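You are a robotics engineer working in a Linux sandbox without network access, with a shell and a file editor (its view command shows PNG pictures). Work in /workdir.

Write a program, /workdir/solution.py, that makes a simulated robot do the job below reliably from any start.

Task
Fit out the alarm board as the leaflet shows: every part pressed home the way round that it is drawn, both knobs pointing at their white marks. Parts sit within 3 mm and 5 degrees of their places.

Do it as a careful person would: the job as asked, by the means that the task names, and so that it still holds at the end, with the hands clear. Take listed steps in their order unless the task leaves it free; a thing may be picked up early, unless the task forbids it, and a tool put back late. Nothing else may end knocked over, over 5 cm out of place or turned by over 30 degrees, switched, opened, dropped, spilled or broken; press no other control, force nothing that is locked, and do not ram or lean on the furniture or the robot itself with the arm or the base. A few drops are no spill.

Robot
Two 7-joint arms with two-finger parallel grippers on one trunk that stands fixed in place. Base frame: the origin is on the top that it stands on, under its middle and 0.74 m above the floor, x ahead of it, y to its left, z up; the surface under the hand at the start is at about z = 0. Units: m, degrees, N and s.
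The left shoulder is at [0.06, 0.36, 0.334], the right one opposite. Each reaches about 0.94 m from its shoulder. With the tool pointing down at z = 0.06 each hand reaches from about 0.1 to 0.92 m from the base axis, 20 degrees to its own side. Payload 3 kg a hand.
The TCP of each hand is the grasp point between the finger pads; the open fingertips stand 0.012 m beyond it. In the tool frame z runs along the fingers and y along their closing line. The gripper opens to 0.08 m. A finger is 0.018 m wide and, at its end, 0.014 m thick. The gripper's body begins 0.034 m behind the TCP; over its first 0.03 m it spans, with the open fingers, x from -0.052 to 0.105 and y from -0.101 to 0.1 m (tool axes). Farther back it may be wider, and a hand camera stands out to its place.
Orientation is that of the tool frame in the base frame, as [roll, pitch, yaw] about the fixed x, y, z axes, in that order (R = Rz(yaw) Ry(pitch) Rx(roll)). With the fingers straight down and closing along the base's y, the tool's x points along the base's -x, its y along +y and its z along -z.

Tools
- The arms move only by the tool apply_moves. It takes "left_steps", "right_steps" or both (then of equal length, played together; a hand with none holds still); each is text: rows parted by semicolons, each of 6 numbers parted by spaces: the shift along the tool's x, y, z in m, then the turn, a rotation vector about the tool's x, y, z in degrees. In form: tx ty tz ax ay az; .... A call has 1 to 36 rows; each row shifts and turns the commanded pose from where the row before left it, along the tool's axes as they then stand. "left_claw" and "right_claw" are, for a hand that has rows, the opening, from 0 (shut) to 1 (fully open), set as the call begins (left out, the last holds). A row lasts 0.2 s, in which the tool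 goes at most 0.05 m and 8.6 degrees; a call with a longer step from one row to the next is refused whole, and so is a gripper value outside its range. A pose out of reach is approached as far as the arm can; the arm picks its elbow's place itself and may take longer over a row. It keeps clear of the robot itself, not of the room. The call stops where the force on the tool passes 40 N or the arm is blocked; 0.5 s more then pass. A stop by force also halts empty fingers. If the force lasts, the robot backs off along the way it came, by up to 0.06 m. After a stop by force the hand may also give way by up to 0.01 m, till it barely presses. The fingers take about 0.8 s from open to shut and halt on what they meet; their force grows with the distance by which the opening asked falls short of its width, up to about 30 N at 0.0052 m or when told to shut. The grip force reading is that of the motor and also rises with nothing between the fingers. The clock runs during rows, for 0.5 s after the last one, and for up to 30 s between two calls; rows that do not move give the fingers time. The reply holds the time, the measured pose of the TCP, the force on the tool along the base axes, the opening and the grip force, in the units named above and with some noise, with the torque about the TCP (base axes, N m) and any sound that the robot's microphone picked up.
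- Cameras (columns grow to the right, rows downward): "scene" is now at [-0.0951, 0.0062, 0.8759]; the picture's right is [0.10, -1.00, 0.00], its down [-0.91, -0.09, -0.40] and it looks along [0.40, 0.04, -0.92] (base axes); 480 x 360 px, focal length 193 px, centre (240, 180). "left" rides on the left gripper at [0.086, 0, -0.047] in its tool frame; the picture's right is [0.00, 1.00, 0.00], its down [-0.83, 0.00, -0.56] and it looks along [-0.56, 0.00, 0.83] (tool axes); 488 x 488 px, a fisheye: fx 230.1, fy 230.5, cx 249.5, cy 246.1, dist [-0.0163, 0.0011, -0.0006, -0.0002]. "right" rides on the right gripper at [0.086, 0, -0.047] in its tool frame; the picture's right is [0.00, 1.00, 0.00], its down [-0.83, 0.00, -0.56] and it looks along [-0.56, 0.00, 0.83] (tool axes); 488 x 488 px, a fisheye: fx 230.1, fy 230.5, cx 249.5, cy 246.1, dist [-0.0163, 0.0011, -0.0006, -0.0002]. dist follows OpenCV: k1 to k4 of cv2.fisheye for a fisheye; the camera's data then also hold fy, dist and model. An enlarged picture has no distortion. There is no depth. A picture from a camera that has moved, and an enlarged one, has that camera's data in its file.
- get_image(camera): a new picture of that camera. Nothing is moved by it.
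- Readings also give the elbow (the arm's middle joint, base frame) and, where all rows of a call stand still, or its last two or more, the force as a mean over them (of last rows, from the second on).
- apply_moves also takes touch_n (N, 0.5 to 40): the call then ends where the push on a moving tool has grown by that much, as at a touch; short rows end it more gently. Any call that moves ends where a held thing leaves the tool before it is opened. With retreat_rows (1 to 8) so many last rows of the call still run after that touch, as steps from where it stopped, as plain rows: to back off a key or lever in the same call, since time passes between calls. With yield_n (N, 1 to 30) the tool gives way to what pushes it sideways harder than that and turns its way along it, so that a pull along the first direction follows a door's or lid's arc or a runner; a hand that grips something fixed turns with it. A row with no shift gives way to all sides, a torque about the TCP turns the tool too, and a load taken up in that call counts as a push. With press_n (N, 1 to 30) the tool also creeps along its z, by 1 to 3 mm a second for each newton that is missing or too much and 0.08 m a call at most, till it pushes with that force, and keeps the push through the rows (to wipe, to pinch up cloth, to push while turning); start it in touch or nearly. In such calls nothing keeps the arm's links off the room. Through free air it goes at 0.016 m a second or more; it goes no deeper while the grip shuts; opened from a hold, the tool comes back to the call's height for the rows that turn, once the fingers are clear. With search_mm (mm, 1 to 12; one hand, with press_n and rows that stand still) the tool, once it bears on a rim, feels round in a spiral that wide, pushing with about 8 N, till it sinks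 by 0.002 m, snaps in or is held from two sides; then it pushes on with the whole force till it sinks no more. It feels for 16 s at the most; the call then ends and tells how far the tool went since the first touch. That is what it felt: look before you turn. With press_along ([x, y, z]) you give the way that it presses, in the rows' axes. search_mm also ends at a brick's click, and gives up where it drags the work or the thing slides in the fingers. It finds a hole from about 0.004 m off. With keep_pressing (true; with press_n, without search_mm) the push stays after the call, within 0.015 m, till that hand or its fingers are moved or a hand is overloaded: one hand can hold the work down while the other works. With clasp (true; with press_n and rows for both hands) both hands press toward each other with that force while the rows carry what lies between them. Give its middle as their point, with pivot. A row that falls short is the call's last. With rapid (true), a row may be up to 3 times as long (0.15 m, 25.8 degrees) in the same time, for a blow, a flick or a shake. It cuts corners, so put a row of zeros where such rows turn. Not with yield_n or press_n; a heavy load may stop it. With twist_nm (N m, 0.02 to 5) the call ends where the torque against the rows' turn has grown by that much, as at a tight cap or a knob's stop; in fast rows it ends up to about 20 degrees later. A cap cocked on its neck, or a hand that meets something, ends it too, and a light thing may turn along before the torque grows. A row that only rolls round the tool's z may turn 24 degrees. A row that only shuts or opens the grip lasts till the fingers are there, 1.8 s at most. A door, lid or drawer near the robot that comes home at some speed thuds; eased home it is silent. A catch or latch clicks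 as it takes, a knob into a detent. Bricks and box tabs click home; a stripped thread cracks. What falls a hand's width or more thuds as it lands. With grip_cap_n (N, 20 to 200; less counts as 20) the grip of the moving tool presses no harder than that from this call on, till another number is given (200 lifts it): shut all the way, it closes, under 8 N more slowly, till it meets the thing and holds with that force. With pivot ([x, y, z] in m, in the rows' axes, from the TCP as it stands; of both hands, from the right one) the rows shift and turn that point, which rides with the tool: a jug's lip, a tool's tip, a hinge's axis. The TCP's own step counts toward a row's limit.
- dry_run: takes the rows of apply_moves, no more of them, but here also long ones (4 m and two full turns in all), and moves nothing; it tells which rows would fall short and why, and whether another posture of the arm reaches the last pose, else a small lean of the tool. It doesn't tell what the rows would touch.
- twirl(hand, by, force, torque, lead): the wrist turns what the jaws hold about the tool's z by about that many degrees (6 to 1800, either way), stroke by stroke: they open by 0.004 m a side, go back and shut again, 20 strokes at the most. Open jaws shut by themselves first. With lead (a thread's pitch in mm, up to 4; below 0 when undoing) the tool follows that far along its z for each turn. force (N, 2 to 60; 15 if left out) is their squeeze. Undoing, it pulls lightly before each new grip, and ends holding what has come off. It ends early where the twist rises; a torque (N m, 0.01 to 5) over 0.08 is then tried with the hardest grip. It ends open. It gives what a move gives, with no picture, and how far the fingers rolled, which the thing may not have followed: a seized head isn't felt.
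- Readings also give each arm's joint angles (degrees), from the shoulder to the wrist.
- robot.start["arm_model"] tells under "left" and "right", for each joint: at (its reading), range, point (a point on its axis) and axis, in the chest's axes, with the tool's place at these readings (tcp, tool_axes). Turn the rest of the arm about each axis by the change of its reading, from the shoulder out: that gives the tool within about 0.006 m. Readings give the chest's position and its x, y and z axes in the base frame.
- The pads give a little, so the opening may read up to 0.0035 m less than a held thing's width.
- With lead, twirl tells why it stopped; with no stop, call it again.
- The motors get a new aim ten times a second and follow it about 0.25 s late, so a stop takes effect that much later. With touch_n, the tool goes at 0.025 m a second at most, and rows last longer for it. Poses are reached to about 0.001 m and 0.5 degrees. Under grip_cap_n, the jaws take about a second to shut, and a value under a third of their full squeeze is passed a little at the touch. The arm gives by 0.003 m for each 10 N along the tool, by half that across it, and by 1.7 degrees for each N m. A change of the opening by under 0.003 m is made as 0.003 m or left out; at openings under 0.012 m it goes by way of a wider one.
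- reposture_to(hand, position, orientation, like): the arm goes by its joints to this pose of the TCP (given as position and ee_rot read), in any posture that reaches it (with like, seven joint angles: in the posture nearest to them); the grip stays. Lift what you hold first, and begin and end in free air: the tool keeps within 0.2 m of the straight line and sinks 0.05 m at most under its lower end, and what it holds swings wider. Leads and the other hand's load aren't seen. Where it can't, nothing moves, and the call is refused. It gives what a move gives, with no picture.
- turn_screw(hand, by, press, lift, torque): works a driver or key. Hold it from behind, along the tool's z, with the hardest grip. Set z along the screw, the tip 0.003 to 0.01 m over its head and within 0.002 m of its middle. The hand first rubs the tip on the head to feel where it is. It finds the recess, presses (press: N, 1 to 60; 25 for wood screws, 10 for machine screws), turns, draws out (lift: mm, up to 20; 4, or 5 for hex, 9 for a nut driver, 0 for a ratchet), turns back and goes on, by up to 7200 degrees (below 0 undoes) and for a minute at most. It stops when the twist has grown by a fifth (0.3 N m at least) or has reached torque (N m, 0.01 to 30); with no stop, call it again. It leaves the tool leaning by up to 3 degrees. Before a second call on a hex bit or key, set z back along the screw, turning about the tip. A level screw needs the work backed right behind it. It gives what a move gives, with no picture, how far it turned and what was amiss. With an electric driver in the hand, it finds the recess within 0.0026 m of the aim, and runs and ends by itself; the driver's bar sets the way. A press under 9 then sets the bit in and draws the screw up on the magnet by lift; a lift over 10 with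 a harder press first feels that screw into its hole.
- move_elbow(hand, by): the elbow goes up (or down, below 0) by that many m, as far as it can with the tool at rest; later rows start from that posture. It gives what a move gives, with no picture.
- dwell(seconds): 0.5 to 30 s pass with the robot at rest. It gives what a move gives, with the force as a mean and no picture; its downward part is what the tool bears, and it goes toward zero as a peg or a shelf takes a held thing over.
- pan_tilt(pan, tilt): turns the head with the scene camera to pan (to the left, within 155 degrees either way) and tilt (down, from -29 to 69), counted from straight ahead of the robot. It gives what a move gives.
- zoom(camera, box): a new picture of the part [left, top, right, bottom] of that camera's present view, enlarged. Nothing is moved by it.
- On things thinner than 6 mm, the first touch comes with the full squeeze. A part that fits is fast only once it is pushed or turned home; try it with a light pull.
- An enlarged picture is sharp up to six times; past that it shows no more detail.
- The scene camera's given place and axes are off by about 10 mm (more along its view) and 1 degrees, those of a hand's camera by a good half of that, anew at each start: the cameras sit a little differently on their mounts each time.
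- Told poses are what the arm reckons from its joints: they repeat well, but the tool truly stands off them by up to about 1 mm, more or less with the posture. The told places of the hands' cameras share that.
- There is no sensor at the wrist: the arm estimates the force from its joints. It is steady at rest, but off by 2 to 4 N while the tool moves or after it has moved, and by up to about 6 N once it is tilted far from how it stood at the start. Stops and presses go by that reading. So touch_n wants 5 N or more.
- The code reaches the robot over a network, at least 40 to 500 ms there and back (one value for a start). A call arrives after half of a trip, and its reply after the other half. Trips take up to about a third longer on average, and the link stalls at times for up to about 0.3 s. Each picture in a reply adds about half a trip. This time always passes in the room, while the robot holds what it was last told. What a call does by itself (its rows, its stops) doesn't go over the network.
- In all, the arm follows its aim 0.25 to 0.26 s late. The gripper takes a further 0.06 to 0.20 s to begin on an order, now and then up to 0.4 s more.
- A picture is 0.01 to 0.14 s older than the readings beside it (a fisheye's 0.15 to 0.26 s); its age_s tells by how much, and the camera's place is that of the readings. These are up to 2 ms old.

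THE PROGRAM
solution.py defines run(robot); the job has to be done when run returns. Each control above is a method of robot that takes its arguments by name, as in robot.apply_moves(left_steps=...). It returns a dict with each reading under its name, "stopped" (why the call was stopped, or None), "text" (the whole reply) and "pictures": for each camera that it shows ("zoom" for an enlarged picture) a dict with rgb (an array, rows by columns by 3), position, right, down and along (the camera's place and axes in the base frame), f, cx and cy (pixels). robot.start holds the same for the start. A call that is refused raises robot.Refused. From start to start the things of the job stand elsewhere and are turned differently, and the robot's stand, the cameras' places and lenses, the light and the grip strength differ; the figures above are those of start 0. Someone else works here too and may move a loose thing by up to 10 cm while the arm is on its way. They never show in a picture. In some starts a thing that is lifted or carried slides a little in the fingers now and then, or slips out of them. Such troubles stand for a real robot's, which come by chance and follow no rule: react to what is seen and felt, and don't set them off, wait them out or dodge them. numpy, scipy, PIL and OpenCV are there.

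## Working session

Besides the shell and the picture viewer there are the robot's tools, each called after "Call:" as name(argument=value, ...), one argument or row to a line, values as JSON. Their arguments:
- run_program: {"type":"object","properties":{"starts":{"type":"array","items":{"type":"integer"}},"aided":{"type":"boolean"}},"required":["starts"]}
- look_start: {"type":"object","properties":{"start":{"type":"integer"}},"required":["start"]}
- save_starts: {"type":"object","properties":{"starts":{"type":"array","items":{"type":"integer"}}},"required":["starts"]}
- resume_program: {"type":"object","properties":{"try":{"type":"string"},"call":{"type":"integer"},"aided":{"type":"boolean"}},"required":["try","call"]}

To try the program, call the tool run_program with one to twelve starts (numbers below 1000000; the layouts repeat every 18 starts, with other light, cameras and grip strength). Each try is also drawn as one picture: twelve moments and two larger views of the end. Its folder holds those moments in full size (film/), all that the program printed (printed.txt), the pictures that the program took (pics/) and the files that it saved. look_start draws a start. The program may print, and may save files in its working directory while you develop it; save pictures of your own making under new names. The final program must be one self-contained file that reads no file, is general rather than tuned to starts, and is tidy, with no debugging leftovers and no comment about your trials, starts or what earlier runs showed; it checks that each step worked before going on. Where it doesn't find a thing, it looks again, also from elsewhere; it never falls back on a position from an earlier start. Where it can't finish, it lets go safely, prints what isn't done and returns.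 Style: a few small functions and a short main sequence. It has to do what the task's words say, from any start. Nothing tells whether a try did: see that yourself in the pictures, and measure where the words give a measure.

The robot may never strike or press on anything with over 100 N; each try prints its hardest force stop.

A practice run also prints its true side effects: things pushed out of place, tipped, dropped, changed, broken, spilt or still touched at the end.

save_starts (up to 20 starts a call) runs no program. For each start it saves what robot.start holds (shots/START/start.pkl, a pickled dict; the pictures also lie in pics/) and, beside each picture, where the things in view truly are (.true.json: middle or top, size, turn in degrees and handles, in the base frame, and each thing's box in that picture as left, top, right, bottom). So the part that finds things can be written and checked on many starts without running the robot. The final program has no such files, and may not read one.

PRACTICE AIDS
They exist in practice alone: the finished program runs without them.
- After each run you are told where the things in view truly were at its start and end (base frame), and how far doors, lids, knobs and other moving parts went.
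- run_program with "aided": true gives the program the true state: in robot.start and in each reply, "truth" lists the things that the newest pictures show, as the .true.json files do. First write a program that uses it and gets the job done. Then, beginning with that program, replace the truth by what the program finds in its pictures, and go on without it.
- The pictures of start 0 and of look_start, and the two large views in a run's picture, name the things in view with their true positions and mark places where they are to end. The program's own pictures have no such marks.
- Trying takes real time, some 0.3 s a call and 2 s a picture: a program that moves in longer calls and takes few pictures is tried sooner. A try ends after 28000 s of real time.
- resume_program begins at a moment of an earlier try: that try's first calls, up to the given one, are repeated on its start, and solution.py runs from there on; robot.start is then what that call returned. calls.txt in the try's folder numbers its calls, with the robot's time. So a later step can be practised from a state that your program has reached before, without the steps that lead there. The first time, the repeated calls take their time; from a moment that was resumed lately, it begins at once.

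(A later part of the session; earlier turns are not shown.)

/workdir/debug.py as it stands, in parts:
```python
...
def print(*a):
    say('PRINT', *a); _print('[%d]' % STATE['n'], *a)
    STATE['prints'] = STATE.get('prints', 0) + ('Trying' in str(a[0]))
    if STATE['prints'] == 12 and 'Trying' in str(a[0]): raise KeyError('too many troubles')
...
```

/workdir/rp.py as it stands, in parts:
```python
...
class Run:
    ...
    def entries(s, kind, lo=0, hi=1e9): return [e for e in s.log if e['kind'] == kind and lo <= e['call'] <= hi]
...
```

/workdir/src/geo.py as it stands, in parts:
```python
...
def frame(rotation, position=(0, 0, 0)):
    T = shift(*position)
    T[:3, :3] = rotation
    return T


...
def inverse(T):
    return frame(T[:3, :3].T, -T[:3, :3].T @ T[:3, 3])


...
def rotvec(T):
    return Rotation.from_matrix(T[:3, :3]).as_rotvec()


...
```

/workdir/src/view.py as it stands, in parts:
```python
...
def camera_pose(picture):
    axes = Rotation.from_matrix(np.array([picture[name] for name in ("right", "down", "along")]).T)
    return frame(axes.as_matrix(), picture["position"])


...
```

```bash
cd /workdir && cat debug.py rp.py tr.sh build.sh; ls runs | tail -30; cat src/kinem.py
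```

```text
# ---- development only
import re, pickle, time, traceback
np.set_printoptions(precision=1, suppress=True, linewidth=200)
LOG = []; TRUTH = {}; STATE = {'robot': None, 'n': 0, 'job': None}; LINES = []
def say(*a):
    r = STATE.get('last') or {}
    LINES.append(re.sub(r'np\.[a-z0-9]+\(([^)]*)\)', r'\1', '[%d] ' % STATE['n'] + ' '.join(str(x) for x in a)).replace('array(', '').replace('\'', '').replace('  ', ' ')); open('trace.txt', 'w').write('\n'.join(LINES) + '\n')
_print = print
def print(*a):
    say('PRINT', *a); _print('[%d]' % STATE['n'], *a)
    STATE['prints'] = STATE.get('prints', 0) + ('Trying' in str(a[0]))
    if STATE['prints'] == 12 and 'Trying' in str(a[0]): raise KeyError('too many troubles')
def fmt(T): return '%s%s' % (T[:3, 3] * 1e3, np.degrees(rotvec(T)))
class Spy:
    def __init__(s, robot): s.r = robot; s.start = robot.start; s.Refused = robot.Refused
    def __getattr__(s, name):
        def call(**k):
            STATE['n'] += 1
            try: r = getattr(s.r, name)(**k)
            except s.Refused as e: say('  REFUSED', name, str(e)[:200], k.get('position')); raise
            if 'clock' in r: STATE['last'] = r
            if r.get('stopped') or r.get('heard') or 'press_n' in k or 'touch_n' in k or 'short' in r['text'][:300]:
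                h = 'left' if 'left_steps' in k or k.get('hand') == 'left' else 'right'
                say('  ', name, {a: b for a, b in k.items() if a in ('press_n', 'touch_n', 'search_mm')}, 'z %.1f' % (r[h + '_position'][2] * 1e3), 'F', r[h + '_contact_force'], r.get('heard') or '', str(r.get('stopped') or '')[:130])
            t = r.get('truth'); t = t.get('things', []) if isinstance(t, dict) else t or []
            for x in t: TRUTH[x['name']] = x
            if name == 'zoom': STATE['pic'] = dict(r['pictures']['zoom'], truth=t, call=STATE['n'])
            return r
        return call
def snapshot(job):
    return dict(fixtures=[job.world.fixtures.get(s) for s in (LEAFLET, BOARD, *TRAYS)], parts=[(p.pose, p.plugged) for p in job.world.parts],
                arms=[(a.correction, a.table_colour, a.joints, a.pose, a.width, a.part and job.world.parts.index(a.part), a.held) for a in job.arms],
                active=job.active and job.arms.index(job.active))
def wrap(name, after=None):
    f = globals()[name]
    def g(*a, **k):
        t = time.process_time(); n0 = len(LOG)
        if STATE['job'] and name in ('settle', 'check_hold', 'choose_grasp', 'choose_seat', 'choose_rest', 'is_home', 'find_parts'):
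            LOG.append(dict(kind=name, call=STATE['n'], part=next((STATE['job'].world.parts.index(x) for x in a if isinstance(x, Part)), None), state=snapshot(STATE['job'])))
        try: r = f(*a, **k)
        except Trouble as e: say(name, 'TROUBLE', e); raise
        if after: say(name, after(r, *a), '%.0fs' % (time.process_time() - t))
        return r
    globals()[name] = g
_pic = Arm.picture
def _picture(s, point, radius):
    before = s.pose.copy(); v = _pic(s, point, radius); p = STATE['pic']
    LOG.append(dict(kind='picture', side=s.side, png=cv2.imencode('.png', p['rgb'])[1], pic={k: x for k, x in p.items() if k != 'rgb'}, depth=v.f / v.scale, tool=v.tool, width=s.width, correction=s.correction, colour=s.table_colour, point=point, radius=radius, before=before, call=STATE['n']))
    return v
Arm.picture = _picture
_hp = Head.picture
def _head(s, points, zoom):
    v = _hp(s, points, zoom)
    LOG.append(dict(kind='scene', jpg=cv2.imencode('.jpg', v.raw.astype(np.uint8)[..., ::-1], [cv2.IMWRITE_JPEG_QUALITY, 97, cv2.IMWRITE_JPEG_SAMPLING_FACTOR, cv2.IMWRITE_JPEG_SAMPLING_FACTOR_444])[1], f=v.f, middle=v.middle, pose=v.pose, colour=s.table_colour, zoom=zoom, call=STATE['n']))
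    return v
Head.picture = _head
_fit = fit; SHARES = []
def fit(*a, **k):
    r = _fit(*a, **k); SHARES.append(int(r[1] * 100)); return r
def shares(n=12):
    out = SHARES[-n:]; SHARES.clear(); return out
_arrive = Arm.arrive
def _arr(s, target, **k):
    try: _arrive(s, target, **k)
    finally:
        e = inverse(target) @ s.pose
        if np.linalg.norm(e[:3, 3]) > 0.0005 or angle(e) > 0.5: say('   arrive off', fmt(e), np.degrees(s.joints).round())
Arm.arrive = _arr
wrap('sight_board', lambda r, v, g: (shares(), r is not None and fmt(inverse(g) @ r)))
wrap('calibrate_hand', lambda r, job, arm: (arm.side, fmt(arm.correction), fmt(job.world.fixtures[BOARD])))
wrap('overview', lambda r, job: (shares(), [fmt(job.world.fixtures[s]) for s in (LEAFLET, BOARD, *TRAYS)], 'walls', np.argmax(job.world.ground[:, 1100] > 1) - 300, np.argmin(job.world.ground[500] > 1) - 1100))
wrap('find_parts', lambda r, w, v, parts: (shares(0)[:0], ' '.join('%s%s' % (p.name[:3], 'None' if p.pose is None else (p.middle * 1e3).round().astype(int)) for p in parts)))
wrap('refit', lambda r, w, s, v, b: ('board' if s is BOARD else 'tray', shares(), r is not None and fmt(r)))
wrap('settle', lambda r, w, p, v: (p.name, r, shares(), p.middle * 1e3, 'up', p.pose[2, :3].round(2).tolist(), 'yaw %.1f' % np.degrees(np.arctan2(p.pose[1, 0], p.pose[0, 0]))))
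wrap('choose_drag', lambda r, job, p: r and (r[0].side, np.degrees(r[1]).round(), r[2][:3, 3] * 1e3, 'slant %.0f' % slant(r[2]), r[3][:3, 3] * 1e3))
wrap('choose_grasp', lambda r, job, p: r and (r[0].side, 'q', np.degrees(r[1]).round(), 'tip', (r[2] @ [0, 0, .012, 1])[:3] * 1e3, 'in-part %.0f' % slant(r[2]), 'world %.0f' % slant(p.pose @ r[2]), 'w %.1f' % (r[3] * 1e3)))
wrap('take_hold', lambda r, job, p, *a: (shares(), 'width %.1f' % (r.width * 1e3)))
wrap('check_hold', lambda r, job, arm, *a: (r, shares(), fmt(arm.held @ inverse(LOG[-2]['state']['arms'][job.arms.index(arm)][6])), 'w %.1f' % (arm.width * 1e3)))
wrap('choose_seat', lambda r, job, arm: r and (np.degrees(r[0]).round(), r[1]))
_lu = line_up
def line_up(*a):
    STATE['home'] = _lu(*a); return STATE['home']
_press = Arm.press
def _pr(s, f, **k):
    r = _press(s, f, **k)
    if STATE.get('home') is not None: say('   pressed', r, s.part.name, 'tool-home', fmt(inverse(STATE['home']) @ s.pose), 'F', np.array(STATE['last'][s.side + '_contact_force']) @ s.pose[:3, :3], 'w %.1f' % (s.width * 1e3))
    return r
Arm.press = _pr
wrap('choose_rest', lambda r, job, arm: (np.degrees(r[0]).round(), r[1][:3, 3] * 1e3, 'slant %.0f' % slant(r[1]), 'up %.0f' % slant(r[1] @ arm.held @ DOWN)))
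wrap('is_home', lambda r, w, p, v: (p.name, r, shares(), np.array(w.misfit(p)) * [1e3, 1e3, 1, 1]))
_advance = advance
def advance(job, part):
    STATE['home'] = None; say('=====', part.name); return _advance(job, part)
_init = Job.__init__
def _job(s, robot): STATE['job'] = s; _init(s, robot)
Job.__init__ = _job
_run = run
def run(robot):
    t = time.time()
    try: _run(Spy(robot))
    except Exception: say(traceback.format_exc()); _print(traceback.format_exc()[-500:])
    finally:
        job = STATE['job']
            b = TRUTH['alarm board']; B = shift(*b['centre'][:2]) @ turn('z', b['yaw'])
            say('truth', [(n[:8], (apply(inverse(B), x['centre']) * 1e3).round().astype(int).tolist(), (x.get('yaw', 0) - b['yaw'] + 180) % 360 - 180) for n, x in TRUTH.items() if 'key' in n or 'siren' in n or 'relay' in n])
        pickle.dump(dict(log=LOG, truth=TRUTH, start={k: v for k, v in robot.start.items() if k != 'truth'}, ground=cv2.imencode('.png', (job.world.ground * 1000).astype(np.uint16))[1]), open('log.pkl', 'wb'))
        _print('calls', STATE['n'], 'clock', STATE['last'].get('clock'), 'real %.0f' % (time.time() - t), 'cpu %.0f' % time.process_time())
"""replay helpers on a run's log.pkl"""
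import pickle, glob, sys, numpy as np, cv2
sys.path.insert(0, 'src')
from job import *
np.set_printoptions(precision=2, suppress=True, linewidth=200)
def fmt(T): return '%s%s' % (T[:3, 3] * 1e3, np.degrees(rotvec(T)))
class Run:
    def __init__(s, name):
        s.dir = sorted(glob.glob('runs/%s*' % name))[0]; d = pickle.load(open(s.dir + '/log.pkl', 'rb')); s.__dict__.update(d)
        s.ground = cv2.imdecode(d['ground'], -1).astype(np.float32) / 1000
    def entries(s, kind, lo=0, hi=1e9): return [e for e in s.log if e['kind'] == kind and lo <= e['call'] <= hi]
    def view(s, e):
        if e['kind'] == 'scene':
            T = e['pose']; v = View(dict(rgb=cv2.imdecode(e['jpg'], 1)[..., ::-1], position=T[:3, 3], right=T[:3, 0], down=T[:3, 1], along=T[:3, 2], f=e['f'], cx=e['middle'][0] + .5, cy=e['middle'][1] + .5), .95)
            v.raw = cv2.imdecode(e['jpg'], 1)[..., ::-1].astype(np.float32); return v.balance(e['colour'])
        fingers = [(FINGER, e['tool'] @ turn('z', w) @ shift(0, e['width'] / 2)) for w in (0, 180)]
        v = View(dict(e['pic'], rgb=cv2.imdecode(e['png'], 1)), e['depth'], e['tool'], fingers).correct(e['correction'])
        return v.balance(e['colour']) if e['colour'] is not None else v
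    def views(s, call, n=1): return [s.view(e) for e in s.entries('picture', 0, call)[-n:]]
    def job(s, kind, call):
        e = s.entries(kind, call)[0]; st = e['state']
        class R: start = s.start; Refused = Exception
        j = Job.__new__(Job); j.robot = R; j.world = World(); j.arms = [Arm(R, x) for x in ('left', 'right')]; j.setbacks = []
        j.active = None if st['active'] is None else j.arms[st['active']]; j.world.ground = s.ground
        for sh, T in zip((LEAFLET, BOARD, *TRAYS), st['fixtures']): j.world.fixtures[sh] = T
        for p, (T, pl) in zip(j.world.parts, st['parts']): p.pose = T; p.plugged = pl if isinstance(pl, np.ndarray) else None
        for a, row in zip(j.arms, st['arms']):
            a.correction, a.table_colour, a.joints, a.pose, a.width, k, a.held = row; a.part = None if k is None else j.world.parts[k]
        return j, (None if e['part'] is None else j.world.parts[e['part']])
def draw(v, things, others=(), crop=None, size=420, gain=1.0):
    im = (v.raw * gain).clip(0, 255).astype(np.uint8)[..., ::-1].copy()
    if crop is not None:
        c = v.pixels(crop[0]); r = crop[1] * v.scale; k = size / (2 * r)
    else: c = v.size / 2; k = size / v.size.max()
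    M = np.array([[k, 0, size / 2 - k * c[0]], [0, k, size / 2 - k * c[1]]]); im = cv2.warpAffine(im, M, (size, size), flags=cv2.INTER_CUBIC)
    for sh, T in things:
        _, px, _, col, _ = outline(sh, T, v, others)
        for p, cc in zip(px @ M[:, :2].T + M[:, 2], col): cv2.circle(im, tuple(int(x * 16) for x in p), 14, (255, 0, 255) if cc[0] != cc[1] else (255, 255, 0), -1, cv2.LINE_AA, 4)
    return im
def sheet(ims, name='tmp/o.png', cols=3):
    while len(ims) % cols: ims = ims + [np.zeros_like(ims[0])]
    cv2.imwrite(name, np.vstack([np.hstack(ims[i:i + cols]) for i in range(0, len(ims), cols)]))
#!/bin/bash
# tr.sh run from to : compact trace
awk -F'[][]' -v a=${2:-0} -v b=${3:-99999} '$2>=a && $2<=b' runs/$1*/trace.txt | grep -v -E "overview|refit \(tray|sight_board|choose_seat \(|touch_n: 9" | cut -c1-${4:-170}
#!/bin/bash
# ./build.sh [debug.py]
cd /workdir && python3 cat.py src/{geo,shape,models,view,fit,search,kinem,world,arm,look,plan,job}.py "$@" && python3 -c "import solution" && wc -l solution.py
019_start12
020_start1
020_start12
020_start17
020_start2
021_start3
021_start4
021_start5
021_start6
021_start7
021_start8
022_start6
023_start10
023_start11
023_start12
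023_start7
023_start8
023_start9
024_start0
024_start13
024_start14
024_start15
024_start16
024_start17
024_start19
024_start20
024_start21
024_start22
024_start23
024_start24
from geo import *
# ---------------------------------------------------------------- arm kinematics

# The joint angles within which the elbow stays up and the wrist is not flipped.
PLAIN = np.array([[-125, -80, -80, 0, -100, -30, -360], [125, 99, 80, 180, 100, 130, 360]])


def spins(axis, angles):
    cross = np.cross(np.eye(3), axis)
    return np.eye(3) + np.sin(angles)[:, None, None] * cross + (1 - np.cos(angles))[:, None, None] * cross @ cross


def angle_about(axis, a, b):
    """The turn about an axis that takes a toward b."""
    return np.arctan2(np.cross(a, b) @ axis, (a * b).sum(-1) - (a @ axis) * (b @ axis))


def two_turns(first, second, a, b, branch):
    """The turns about two square axes that together take a to b; nan where there are none."""
    between = (b @ first)[..., None] * first + (a @ second)[..., None] * second
    rest = (a * a).sum(-1) - (between * between).sum(-1)
    between = between + (branch * np.sqrt(np.where(rest < 0, np.nan, rest)))[:, None] * np.cross(first, second)
    return angle_about(first, between, b), angle_about(second, a, between)


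class Kinematics:
    """Forward and inverse kinematics of one arm, for many postures at once."""

    def __init__(self, start, side):
        model, chest = start["arm_model"][side], np.array(start["chest position"])
        self.rest, self.limits = np.radians(model["at"]), np.radians(np.clip(np.transpose(model["range"]), *PLAIN))
        self.points, self.axes = np.array(model["point"]) + chest, unit(np.array(model["axis"]))
        self.tool = frame(np.array(model["tool_axes"]).T, model["tcp"] + chest)

    def forward(self, q):
        """For rows of joint angles: the tool's poses, and the middles of balls that cover the arm from the elbow on."""
        T, points, axes = np.tile(np.eye(4), (len(q), 1, 1)), [], []
        for point, axis, change in zip(self.points, self.axes, (q - self.rest).T):
            points.append(T[:, :3, :3] @ point + T[:, :3, 3])
            axes.append(T[:, :3, :3] @ axis)
            T[:, :3, :3] = T[:, :3, :3] @ spins(axis, change)
            T[:, :3, 3] = points[-1] - T[:, :3, :3] @ point
        T = T @ self.tool
        balls = [points[3] + part * (points[4] - points[3]) + side * 0.06 * axes[3 if part < 0.5 else 5]
                 for part in (0, 0.35, 0.7, 1) for side in (-1, 1)]
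        return T, np.stack(balls + [points[6] - back * T[:, :3, 2] for back in (-0.02, 0.07, 0.13)], 1)

    def postures(self, pose):
        """Rows of joint angles that reach a pose, found for each degree of the last joint."""
        (shoulder, _, _, elbow, wrist, _, hand), axes = self.points, self.axes
        last, wrist_branch, shoulder_branch = (grid.ravel() for grid in np.meshgrid(
            np.arange(*self.limits[:, 6], np.radians(1)) - self.rest[6], (-1, 1), (-1, 1)))
        whole = pose @ inverse(self.tool)
        seen = spins(axes[6], last) @ (apply(inverse(whole), shoulder) - hand) + hand - wrist
        fore, upper = wrist - elbow, shoulder - elbow
        cosine = (fore @ fore + upper @ upper - (seen * seen).sum(1)) / (2 * np.linalg.norm(fore) * np.linalg.norm(upper))
        bent = angle_about(axes[3], fore, upper)
        bend = bent - np.sign(bent) * np.arccos(np.where(np.abs(cosine) < 0.985, cosine, np.nan))
        lower = [bend, *two_turns(axes[4], axes[5], seen, spins(axes[3], -bend) @ upper - fore, wrist_branch), last]
        R = whole[:3, :3]
        for axis, change in zip(axes[:2:-1], lower[::-1]):
            R = R @ spins(axis, -change)
        swing, lean = two_turns(axes[0], axes[1], axes[2], R @ axes[2], shoulder_branch)
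        roll = angle_about(axes[2], axes[1], spins(axes[1], -lean) @ spins(axes[0], -swing) @ R @ axes[1])
        q = (np.array([swing, lean, roll, *lower]).T + self.rest - self.limits[0]) % (2 * np.pi) + self.limits[0]
        return q[((q > self.limits[0] + 0.06) & (q < self.limits[1] - 0.06)).all(1)]

    def strain(self, q):
        """How awkward postures are: near a joint's limit, or with the elbow or the wrist swung out."""
        gap = np.minimum(q - self.limits[0], self.limits[1] - q)
        near = np.maximum(0, 1 - gap / np.radians([20, 20, 20, 12, 20, 20, 25]))
        return (near ** 2 + [0.03, 0, 0.25, 0, 0.08, 0, 0.01] * q ** 2).sum(1)
```

```bash
cd /workdir && cat src/shape.py src/models.py; df -h /workdir | tail -1; free -m
```

```text
from geo import *
# ---------------------------------------------------------------- shapes

# The hue of each vivid colour and its spread, in degrees, and the span of warmth of each pale tint.
HUES = {"red": (-28, 14), "rust": (-17, 14), "orange": (0, 12), "yellow": (16, 11), "lime": (40, 14),
        "green": (92, 18), "board": (108, 18), "blue": (190, 22)}
TINTS = {"table": (-0.07, 0.06), "grey": (0.06, 0.18), "beige": (0.18, 0.45)}
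COLOURS = ["black", "pale", *TINTS, *HUES, "cloth"]


def box(colour, length, width, low, high, x=0.0, y=0.0, bevel=0.0):
    """A box with bevelled edges, in mm."""
    half = np.array([length, width, high - low]) / 2
    corners = [np.array(signs) * (half - bevel * (1 - np.eye(3)[k]))
               for signs in itertools.product((-1, 1), repeat=3) for k in range(3 if bevel else 1)]
    return colour, (np.array(corners) + [x, y, (low + high) / 2]) * MM


def hull(*solids):
    return solids[0][0], np.concatenate([points for _, points in solids])


def lathe(colour, profile, x=0.0, y=0.0, sides=24):
    """A round body from (radius, height) pairs, in mm."""
    around = np.arange(sides) * 2 * np.pi / sides
    return colour, np.array([[x + r * np.cos(a), y + r * np.sin(a), z] for r, z in profile for a in around]) * MM


def walls(colour, length, width, low, high, x=0.0, y=0.0, thick=2.5, chamfer=0.7):
    """Four walls around an opening that is chamfered at the top, in mm."""
    section = [(0, low), (thick, low), (thick, high - chamfer), (thick - chamfer, high), (0, high)]
    corners = [(1, 1), (-1, 1), (-1, -1), (1, -1)]
    return [(colour, np.array([[x + a * (length / 2 - inset), y + b * (width / 2 - inset), z]
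                               for a, b in (corners[k], corners[k - 1]) for inset, z in section]) * MM) for k in range(4)]


class Shape:
    """A rigid thing made of coloured convex solids, the first few of which may have no clear edges."""

    def __init__(self, solids, step=0.8 * MM, rounded=0):
        self.solids, self.patterns = solids, {}
        self.colours = np.array([COLOURS.index(colour) for colour, _ in solids])
        self.corners = np.concatenate([points for _, points in solids])
        self.centre = (self.corners.min(0) + self.corners.max(0)) / 2
        self.radius = np.linalg.norm(self.corners - self.centre, axis=1).max()
        self.planes, self.bounds, edges = [], [], []
        for number, (_, points) in enumerate(solids):
            faces = ConvexHull(points)
            self.planes.append(np.unique(faces.equations.round(7), axis=0))
            self.bounds.append((points.mean(0), np.linalg.norm(points - points.mean(0), axis=1).max()))
            for i, k in itertools.product(range(faces.nsimplex), range(3)):
                normals = faces.equations[[i, faces.neighbors[i, k]], :3]
                if number >= rounded and i < faces.neighbors[i, k] and normals[0] @ normals[1] < 0.9999:
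                    a, b = points[np.delete(faces.simplices[i], k)]
                    count = max(1, int(np.linalg.norm(b - a) / step))
                    edges += [[a + (b - a) * (j + 0.5) / count, (b - a) / count, *normals] for j in range(count)]
        self.edges = np.array(edges)

    def cast(self, origin, rays):
        """How far along each ray the shape is met, and the colour there (-1 for a miss)."""
        depth, colour = np.full(len(rays), np.inf), np.full(len(rays), -1)
        directions = unit(rays)
        for planes, (middle, radius), own in zip(self.planes, self.bounds, self.colours):
            offset = middle - origin
            near = np.flatnonzero(offset @ offset - (directions @ offset) ** 2 < radius ** 2)
            if len(near):
                slope = planes[:, :3] @ rays[near].T + 1e-12
                reach = -(planes[:, :3] @ origin + planes[:, 3])[:, None] / slope
                enter = np.where(slope < 0, reach, 0).max(0)
                hit = (enter < np.where(slope > 0, reach, np.inf).min(0)) & (enter < depth[near])
                depth[near[hit]], colour[near[hit]] = enter[hit], own
        return depth, colour

    def pattern(self, direction):
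        """Points, colours and weights that tell the shape from a direction: for each colour, in it and around it."""
        if direction not in self.patterns:
            toward, step = unit(np.array(direction, float)), max(0.6 * MM, self.radius / 60)
            span = np.arange(-self.radius - 8 * step, self.radius + 8 * step, step)
            sideways = unit(np.cross(toward, [0.37, 0.84, 0.4]))
            rays = (span[:, None, None] * sideways + span[:, None] * np.cross(toward, sideways) - toward).reshape(-1, 3)
            depth, seen = self.cast(self.centre + toward, rays)
            points = self.centre + toward + rays * np.where(seen < 0, 1, depth)[:, None]
            chosen, total = [(points[:6], [0] * 6, [0] * 6)], 1e-6
            for colour in np.unique(seen[seen >= 0]):
                inside = seen == colour
                away = ndimage.distance_transform_edt(~inside.reshape(len(span), -1)).ravel()
                around = [mask for mask in (~inside & (seen >= 0) & (away < 5.5), (seen < 0) & (away < 9) & (COLOURS[colour] != "pale"))
                          if mask.sum() > 0.1 * inside.sum()]
                if inside.sum() > 5 and around:
                    weight = inside.sum() ** 0.6 * (0.5 if COLOURS[colour] == "pale" else 1)
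                    total += weight
                    for sign, mask in ((1, inside), *((-1 / len(around), mask) for mask in around)):
                        count = int(96 * abs(sign))
                        index = np.flatnonzero(mask)[(np.arange(count) * 0.618034 % 1 * mask.sum()).astype(int)]
                        chosen.append((points[index], np.full(count, colour), np.full(count, sign * weight / count)))
            points, colours, weights = map(np.concatenate, zip(*chosen))
            self.patterns[direction] = points.astype(np.float32), colours, weights / total
        return self.patterns[direction]
from shape import *
# ---------------------------------------------------------------- the things of the job, in mm

def plug(length, width):
    return hull(box("black", length - 1.6, width - 1.6, 0, 0), box("black", length, width, 0.8, 7))


def plate(colour, length, width, low=7.0, high=8.6):
    return hull(box(colour, length - 1.6, width, low, high), box(colour, length, width - 1.6, low, high))


def key_top(colour):
    return [hull(box(colour, 16, 16, 0, 11), box(colour, 14, 14, 12, 12)), box(colour, 6, 6, -0.05, 0)]


PLUGS = {"memory chip": (33, 11), "controller": (38, 13), "relay": (16, 11), "siren": (12, 12), "display": (44, 14),
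         "smoke sensor": (24, 12), "motion sensor": (20, 9), "terminal block": (9, 16)}
BODIES = {
    "memory chip": [box("black", 37, 14, 7, 12, bevel=0.3), lathe("pale", [(2.7, 12), (2.7, 12.05)], -14, sides=12)],
    "controller": [plate("blue", 44.8, 18.8), *(box("black", 38, 2, 8.6, 16.2, 2, y) for y in (-8.3, 8.3)),
                   box("pale", 9.2, 9, 8.6, 13.15, -17.8, bevel=0.5), box("pale", 3.4, 5.9, 8.6, 10.7, 11, bevel=0.3),
                   lathe("black", [(5.35, 8.6), (5.35, 9.3)], sides=4)],
    "relay": [box("blue", 22, 17, 7, 24, bevel=0.4)],
    "siren": [lathe("black", [(11.5, 7), (11.5, 22), (10.5, 23)])],
    "display": [plate("board", 80, 36), box("black", 70.8, 24.9, 8.6, 16.6, bevel=0.3), box("lime", 64, 15.1, 16.6, 16.7),
                box("pale", 40, 2.5, 8.6, 9.4, -18, 15.55)],
    "smoke sensor": [plate("blue", 33, 22), lathe("rust", [(10, 8.6), (10, 13.6)], -5),
                     lathe("pale", [(9.45, 13.6), (9.45, 17.5), (7.4, 23.6)], -5), box("blue", 7, 7, 8.6, 13.6, 11.4, 3, 0.3)],
    "motion sensor": [plate("board", 33, 25), box("beige", 23, 23, 8.6, 13.6, -4, bevel=0.3),
                      lathe("beige", [(10.5, 13.6), (10.5, 18.6), (9.7, 22), (7.4, 25), (4, 27), (0.2, 27.7)], -4, sides=20),
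                      *(box("orange", 6, 6, 8.6, 13.6, 12, y, 0.3) for y in (-5, 5))],
    "terminal block": [box("green", 16, 22, 7, 24, bevel=0.5), *(box("black", 0.1, 4.4, 12.1, 17.6, 8, y) for y in (-7, 0, 7)),
                       *(lathe("pale", [(2.5, 24), (2.5, 24.1)], 0, y, 10) for y in (-7, 0, 7))],
    "knob": [lathe("black", [(10, 0), (10, 14.8), (9.1, 16)]), box("pale", 2.1, 8.6, 16, 16.1, 0, 4.6),
             box("pale", 2, 0.4, 3, 14, 0, 10)],
    "red key": key_top("red"), "yellow key": key_top("yellow"), "green key": key_top("green")}
SHAPES = {name: Shape(solids + ([plug(*PLUGS[name])] if name in PLUGS else [])) for name, solids in BODIES.items()}

# The places on the board in the leaflet's order: the part, and x, y, z of its foot. All parts face as the board does.
PLACES = [("memory chip", -12, -2, 15), ("controller", -68, -2, 15), ("relay", 33, -2, 15), ("siren", 74, -2, 15),
          ("display", -52, 44, 15), ("smoke sensor", 74, 46, 15), ("motion sensor", 24, 46, 15),
          ("terminal block", 86, -46, 15), ("knob", -78, -46, 21.5), ("knob", -40, -46, 21.5),
          ("red key", -6, -46, 19.5), ("yellow key", 24, -46, 19.5), ("green key", 54, -46, 19.5)]


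def mount(name, x, y, low):
    """What a board or tray has for taking a part."""
    if name in PLUGS:
        return walls("black", PLUGS[name][0] + 5.4, PLUGS[name][1] + 5.4, low, low + 8, x, y)
    if name == "knob":
        return [box("pale", 12.4, 12.4, low, 21.5, x, y, 0.3), lathe("pale", [(3, 21.5), (3, 30.3)], x, y, 12),
                box("pale", 2, 6, low, low + 0.1, x, y + 14.5)]
    return [box(name.split()[0], 20.3, 20.3, low, low + 0.1, x, y), box("black", 13.1, 13.1, low, 19, x, y, 0.3),
            box("pale", 5.8, 5.8, 19, 24.3, x, y, 0.2)]


def tray(colour, holders):
    return Shape([box(colour, 220, 280, 0, 5), *walls(colour, 220, 280, 5, 11.6, thick=3.8, chamfer=0),
                  *(solid for name, x, y in holders for solid in mount(name, x, y, 5))], 2 * MM)


def leaning(colour, width, height, x, y, thick=1.0):
    """A patch of the leaflet, which leans back from its lower edge."""
    return colour, apply(turn("x", 63), box(colour, width, height, -thick / 2, thick / 2, x, y)[1])


BOARD = Shape([box("pale", 212, 152, 0, 12.4, bevel=1.2), box("board", 202, 142, 12.4, 14),
               lathe("pale", [(2.5, 14), (2.5, 14.1)], -35, -2, 12),
               *(solid for name, x, y, _ in PLACES for solid in mount(name, x, y, 14))], 2 * MM, rounded=1)
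TRAYS = [tray("beige", [("controller", 52, 0), ("display", 30, 70), ("memory chip", -30, 0), ("relay", -62, 70)]),
         tray("grey", [("smoke sensor", 25, 70), ("motion sensor", -55, 70), ("terminal block", 25, 0), ("siren", -55, 0)])]
LEAFLET = Shape([*(leaning("pale", 420, 12, 0, y) for y in range(6, 300, 12)), leaning("board", 78, 48, -151, 216, 2),
                 leaning("board", 100, 62, -23, 50, 2), leaning("board", 94, 68, 128, 49, 2)], 20 * MM)
# The room that the robot keeps around its two columns and its mast.
TRUNK = Shape([*(lathe("pale", [(98, 0), (98, 400)], 60, y, 36) for y in (-360, 360)),
               box("black", 180, 84, 0, 105, -25), box("black", 200, 56, 0, 900, -85)], 50 * MM)
FINGER = Shape([box("black", 18, 9.5, -5.3, 10.5, 0, 4.25),
                hull(box("pale", 18, 4, 11, 11, 0, 11), box("pale", 19, 6, -6, -6, 0, 12)),
                hull(box("pale", 19, 6, -6, -6, 0, 12), box("pale", 22, 19, -34, -20, 0, 17.5))])

# How many ways round a part looks and fits the same.
SYMMETRY = {"relay": 2, "siren": 4, "red key": 4, "yellow key": 4, "green key": 4}

# Where parts can be gripped: the closing directions (0 is across y), the width, x and z of the middle of the gripped
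# faces, half of their height, and how far the fingers may stand along them from the middle.
ALONG, ACROSS, ROUND = (90, 270), (0, 180), range(0, 360, 15)
KEY_GRIPS = [(ALONG + ACROSS, 16, 0, 6, 5, 5)]
GRIPS = {
    "memory chip": [(ACROSS, 14, 0, 9.5, 2.5, 10), (ALONG, 37, 0, 9.5, 2, 0)],
    "controller": [(ACROSS, 18.8, 0, 11.5, 4.5, 10), (ALONG, 44.8, 0, 7.8, 0.5, 0)],
    "relay": [(ACROSS, 17, 0, 16, 8, 4), (ALONG, 22, 0, 16, 8, 4)],
    "siren": [(ROUND, 23, 0, 15, 7, 3)],
    "display": [(ACROSS, 36, 0, 7.8, 0.8, 24), (ACROSS, 24.9, 0, 13, 3.6, 20), (ALONG, 70.8, 0, 13, 2, 0)],
    "smoke sensor": [(ACROSS, 22, 0, 7.8, 0.8, 6), (ALONG, 33, 0, 7.8, 0.8, 0), (ROUND, 20, -5, 13, 1.5, 0)],
    "motion sensor": [(ACROSS, 25, 0, 7.8, 0.8, 6), (ALONG, 33, 0, 7.8, 0.8, 0), (ROUND, 21, -4, 17.5, 1.5, 0)],
    "terminal block": [(ACROSS, 22, 0, 16, 8, 4), (ALONG, 16, 0, 16, 8, 4)],
    "knob": [(ROUND, 20, 0, 8, 7, 3)], "red key": KEY_GRIPS, "yellow key": KEY_GRIPS, "green key": KEY_GRIPS}
/dev/vda        252G  3.7G   78G   5% /
               total        used        free      shared  buff/cache   available
Mem:            3984         354        3085          13         770        3630
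Swap:              0           0           0
```

```bash
cd /workdir && python3 - <<'E'
from rp import *
for d in sorted(glob.glob('runs/02[1-4]*')):
    try: r = Run(d[5:])
    except Exception as e: continue
    out=[]
    for side in ('left','right'):
        s=r.start
        P=frame(Rotation.from_euler('xyz', s[side+'_ee_rot'],degrees=True).as_matrix(), s[side+'_position'])
        C=inverse(P)@camera_pose(s['pictures'][side])
        es=[e for e in r.entries('picture') if e['side']==side]
        M=np.array([(inverse(e['before'])@camera_pose(e['pic']))[:3,3] for e in es])*1e3
        R=np.array([np.degrees(rotvec(inverse(C)@inverse(e['before'])@camera_pose(e['pic']))) for e in es])
        corr=es[-1]['correction']
        out.append('%s start %s med %s sd %s rot %s corr %s'%(side[0], C[:3,3]*1e3, np.median(M,0), M.std(0), np.abs(R).max(0), corr[:3,3]*1e3))
    print(d[5:]); print('  ', out[0]); print('  ',out[1])
E
```

```text
021_start3
   l start [ 85.4   0.7 -47.2] med [ 86.     0.19 -47.03] sd [0.5  0.64 0.41] rot [0.28 0.37 0.31] corr [-2.39 -2.02 -0.62]
   r start [ 84.9    0.85 -46.9 ] med [ 85.97  -0.07 -46.87] sd [0.85 0.7  0.35] rot [0.39 0.34 0.35] corr [-1.15  3.55  3.27]
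021_start4
   l start [ 84.98  -0.47 -47.25] med [ 85.9    0.11 -47.06] sd [0.64 0.49 0.42] rot [0.49 0.52 0.33] corr [-6.29  2.17 15.49]
   r start [ 84.7  -0.8 -46.6] med [ 85.98   0.   -46.81] sd [0.85 0.9  0.47] rot [0.45 0.44 0.38] corr [-2.7  -0.3  -2.76]
021_start5
   l start [ 85.1   0.2 -47.1] med [ 85.91   0.15 -47.13] sd [0.51 0.62 0.37] rot [0.27 0.27 0.28] corr [ 7.24 -0.18 -5.88]
   r start [ 84.9   0.4 -46.7] med [ 85.98  -0.14 -46.84] sd [0.76 0.65 0.42] rot [0.5  0.56 0.45] corr [-8.94 -0.09  5.87]
021_start6
   l start [ 86.4   0.3 -47.5] med [ 86.    -0.14 -47.  ] sd [0.57 0.48 0.32] rot [0.33 0.38 0.34] corr [ 2.7   1.75 -4.61]
   r start [ 86.58   0.35 -46.55] med [ 85.97   0.   -46.92] sd [0.7  0.73 0.33] rot [0.3  0.54 0.57] corr [  2.54   1.84 -11.58]
021_start7
   l start [ 86.3    0.18 -47.2 ] med [ 85.58  -0.09 -47.14] sd [0.64 0.46 0.3 ] rot [0.43 0.26 0.31] corr [-0.95  0.66 -4.63]
   r start [ 87.2   -0.48 -46.9 ] med [ 85.86   0.38 -46.69] sd [0.87 0.85 0.38] rot [0.57 0.45 0.28] corr [ 9.92  4.53 -2.1 ]
021_start8
   l start [ 85.1   0.4 -47. ] med [ 85.99   0.16 -47.05] sd [0.56 0.57 0.34] rot [0.35 0.45 0.44] corr [-0.62 -2.05  5.81]
   r start [ 84.6    0.25 -46.6 ] med [ 85.68  -0.01 -46.83] sd [0.83 0.95 0.45] rot [0.35 0.36 0.38] corr [-2.77  6.01  4.56]
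023_start10
   l start [ 86.42  -0.25 -47.35] med [ 85.85  -0.13 -47.  ] sd [0.55 0.47 0.32] rot [0.5  0.29 0.43] corr [-1.74 -5.29 -6.86]
   r start [ 87.1    0.05 -46.5 ] med [ 86.     0.24 -46.81] sd [0.74 0.78 0.31] rot [0.26 0.37 0.25] corr [-5.76  2.34 -3.2 ]
023_start11
   l start [ 85.3  -0.2 -47.4] med [ 86.     0.03 -47.1 ] sd [0.46 0.45 0.38] rot [0.62 0.34 0.4 ] corr [ 2.36 -1.5  -3.72]
   r start [ 85.    -0.35 -46.8 ] med [ 86.    -0.07 -46.96] sd [0.57 0.58 0.53] rot [0.31 0.36 0.43] corr [4.97 0.05 2.42]
023_start12
   l start [ 85.3  -0.5 -47.4] med [ 86.  -0. -47.] sd [0.57 0.57 0.35] rot [0.4  0.34 0.46] corr [-1.59 -0.86 -2.47]
   r start [ 85.18  -0.75 -47.15] med [ 86.04  -0.01 -46.92] sd [0.54 0.72 0.37] rot [0.27 0.46 0.5 ] corr [3.8  5.25 1.08]
023_start7
   l start [ 86.3    0.18 -47.2 ] med [ 85.92   0.   -47.  ] sd [0.59 0.5  0.37] rot [0.4  0.28 0.43] corr [-0.86  0.73 -4.63]
   r start [ 87.2   -0.48 -46.9 ] med [ 86.18   0.21 -46.74] sd [0.8  0.69 0.47] rot [0.55 0.37 0.45] corr [ 9.77  4.69 -2.16]
023_start8
   l start [ 85.1   0.4 -47. ] med [ 86.     0.07 -47.04] sd [0.53 0.48 0.32] rot [0.39 0.37 0.4 ] corr [-0.62 -2.21  5.87]
   r start [ 84.6    0.25 -46.6 ] med [ 85.84  -0.   -46.85] sd [0.84 0.74 0.45] rot [0.51 0.5  0.4 ] corr [-2.9   5.85  4.54]
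023_start9
   l start [ 85.1    0.35 -47.3 ] med [ 86.   0. -47.] sd [0.46 0.58 0.41] rot [0.43 0.42 0.33] corr [ 3.9  -4.02 -6.67]
   r start [ 84.9   0.4 -46.9] med [ 86.    -0.04 -47.  ] sd [0.6  0.6  0.38] rot [0.41 0.38 0.45] corr [ 3.65  0.82 -4.89]
024_start0
   l start [ 86.4   0.1 -47.1] med [ 86.  -0. -47.] sd [0.37 0.44 0.42] rot [0.34 0.31 0.27] corr [-1.65 -0.38  6.52]
   r start [ 86.6   0.5 -46.9] med [ 85.78   0.1  -46.88] sd [0.63 0.56 0.28] rot [0.32 0.4  0.28] corr [-8.03 -2.82 14.1 ]
024_start13
   l start [ 86.22  -0.15 -46.95] med [ 85.95  -0.08 -47.1 ] sd [0.52 0.44 0.35] rot [0.44 0.36 0.3 ] corr [-1.78 -1.6   3.17]
   r start [ 86.8  -0.4 -47. ] med [ 86.   0. -47.] sd [0.59 0.63 0.32] rot [0.41 0.57 0.29] corr [-0.52 -4.08 -3.62]
024_start14
   l start [ 85.2   -0.09 -47.3 ] med [ 85.97   0.   -47.09] sd [0.54 0.31 0.4 ] rot [0.46 0.38 0.65] corr [-1.86 -3.42  6.65]
   r start [ 84.7  -0.5 -47.1] med [ 86.  -0. -47.] sd [0.56 0.64 0.46] rot [0.51 0.45 0.52] corr [ 1.27 -4.44 17.2 ]
024_start15
   l start [ 85.1  -0.4 -47.2] med [ 85.93  -0.   -47.03] sd [0.46 0.44 0.32] rot [0.3  0.43 0.54] corr [ 4.17 -2.75 -9.09]
   r start [ 85.   -0.7 -47. ] med [ 86.    -0.09 -46.89] sd [0.67 0.69 0.33] rot [0.46 0.43 0.41] corr [ 0.56 -3.09  1.9 ]
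024_start17
   l start [ 85.9   0.4 -47.1] med [ 86.    -0.06 -47.09] sd [0.48 0.5  0.38] rot [0.39 0.31 0.38] corr [ 2.4  -2.95 -3.72]
   r start [ 87.5   0.3 -46. ] med [ 86.58   0.07 -46.2 ] sd [0.7  0.79 0.58] rot [0.29 0.29 0.33] corr [-6.76  0.44 -4.13]
024_start19
   l start [ 89.5    0.45 -44.4 ] med [ 90.21  -0.07 -44.51] sd [0.59 0.56 0.37] rot [0.37 0.38 0.32] corr [-7.6   0.81 -9.44]
   r start [ 85.4    0.93 -46.8 ] med [ 85.87  -0.1  -46.9 ] sd [0.68 0.66 0.35] rot [0.52 0.35 0.43] corr [  5.89   5.82 -12.76]
024_start21
   l start [ 85.4   0.5 -47.3] med [ 86.09   0.05 -47.04] sd [0.43 0.41 0.49] rot [0.37 0.37 0.37] corr [ 4.06 -1.53 -6.11]
   r start [ 85.42   0.7  -46.65] med [ 85.9   -0.03 -47.  ] sd [0.6  0.53 0.44] rot [0.47 0.43 0.46] corr [-1.57  3.14  7.24]
024_start22
   l start [ 85.52  -0.3  -46.15] med [ 85.3   -0.15 -46.36] sd [0.73 0.57 0.56] rot [0.44 0.29 0.48] corr [  5.56  -0.55 -14.06]
   r start [ 86.6  -0.9 -47. ] med [ 86.     0.   -46.84] sd [0.78 0.68 0.36] rot [0.3  0.35 0.39] corr [-13.34   3.44   5.36]
024_start24
   l start [ 85.7   1.  -47.4] med [ 85.98   0.   -47.02] sd [0.52 0.6  0.43] rot [0.36 0.44 0.43] corr [-2.73  0.85  0.03]
   r start [ 86.    1.  -46.7] med [ 85.9   0.  -46.9] sd [0.75 0.78 0.38] rot [0.37 0.63 0.47] corr [-7.11  2.62  0.38]
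```

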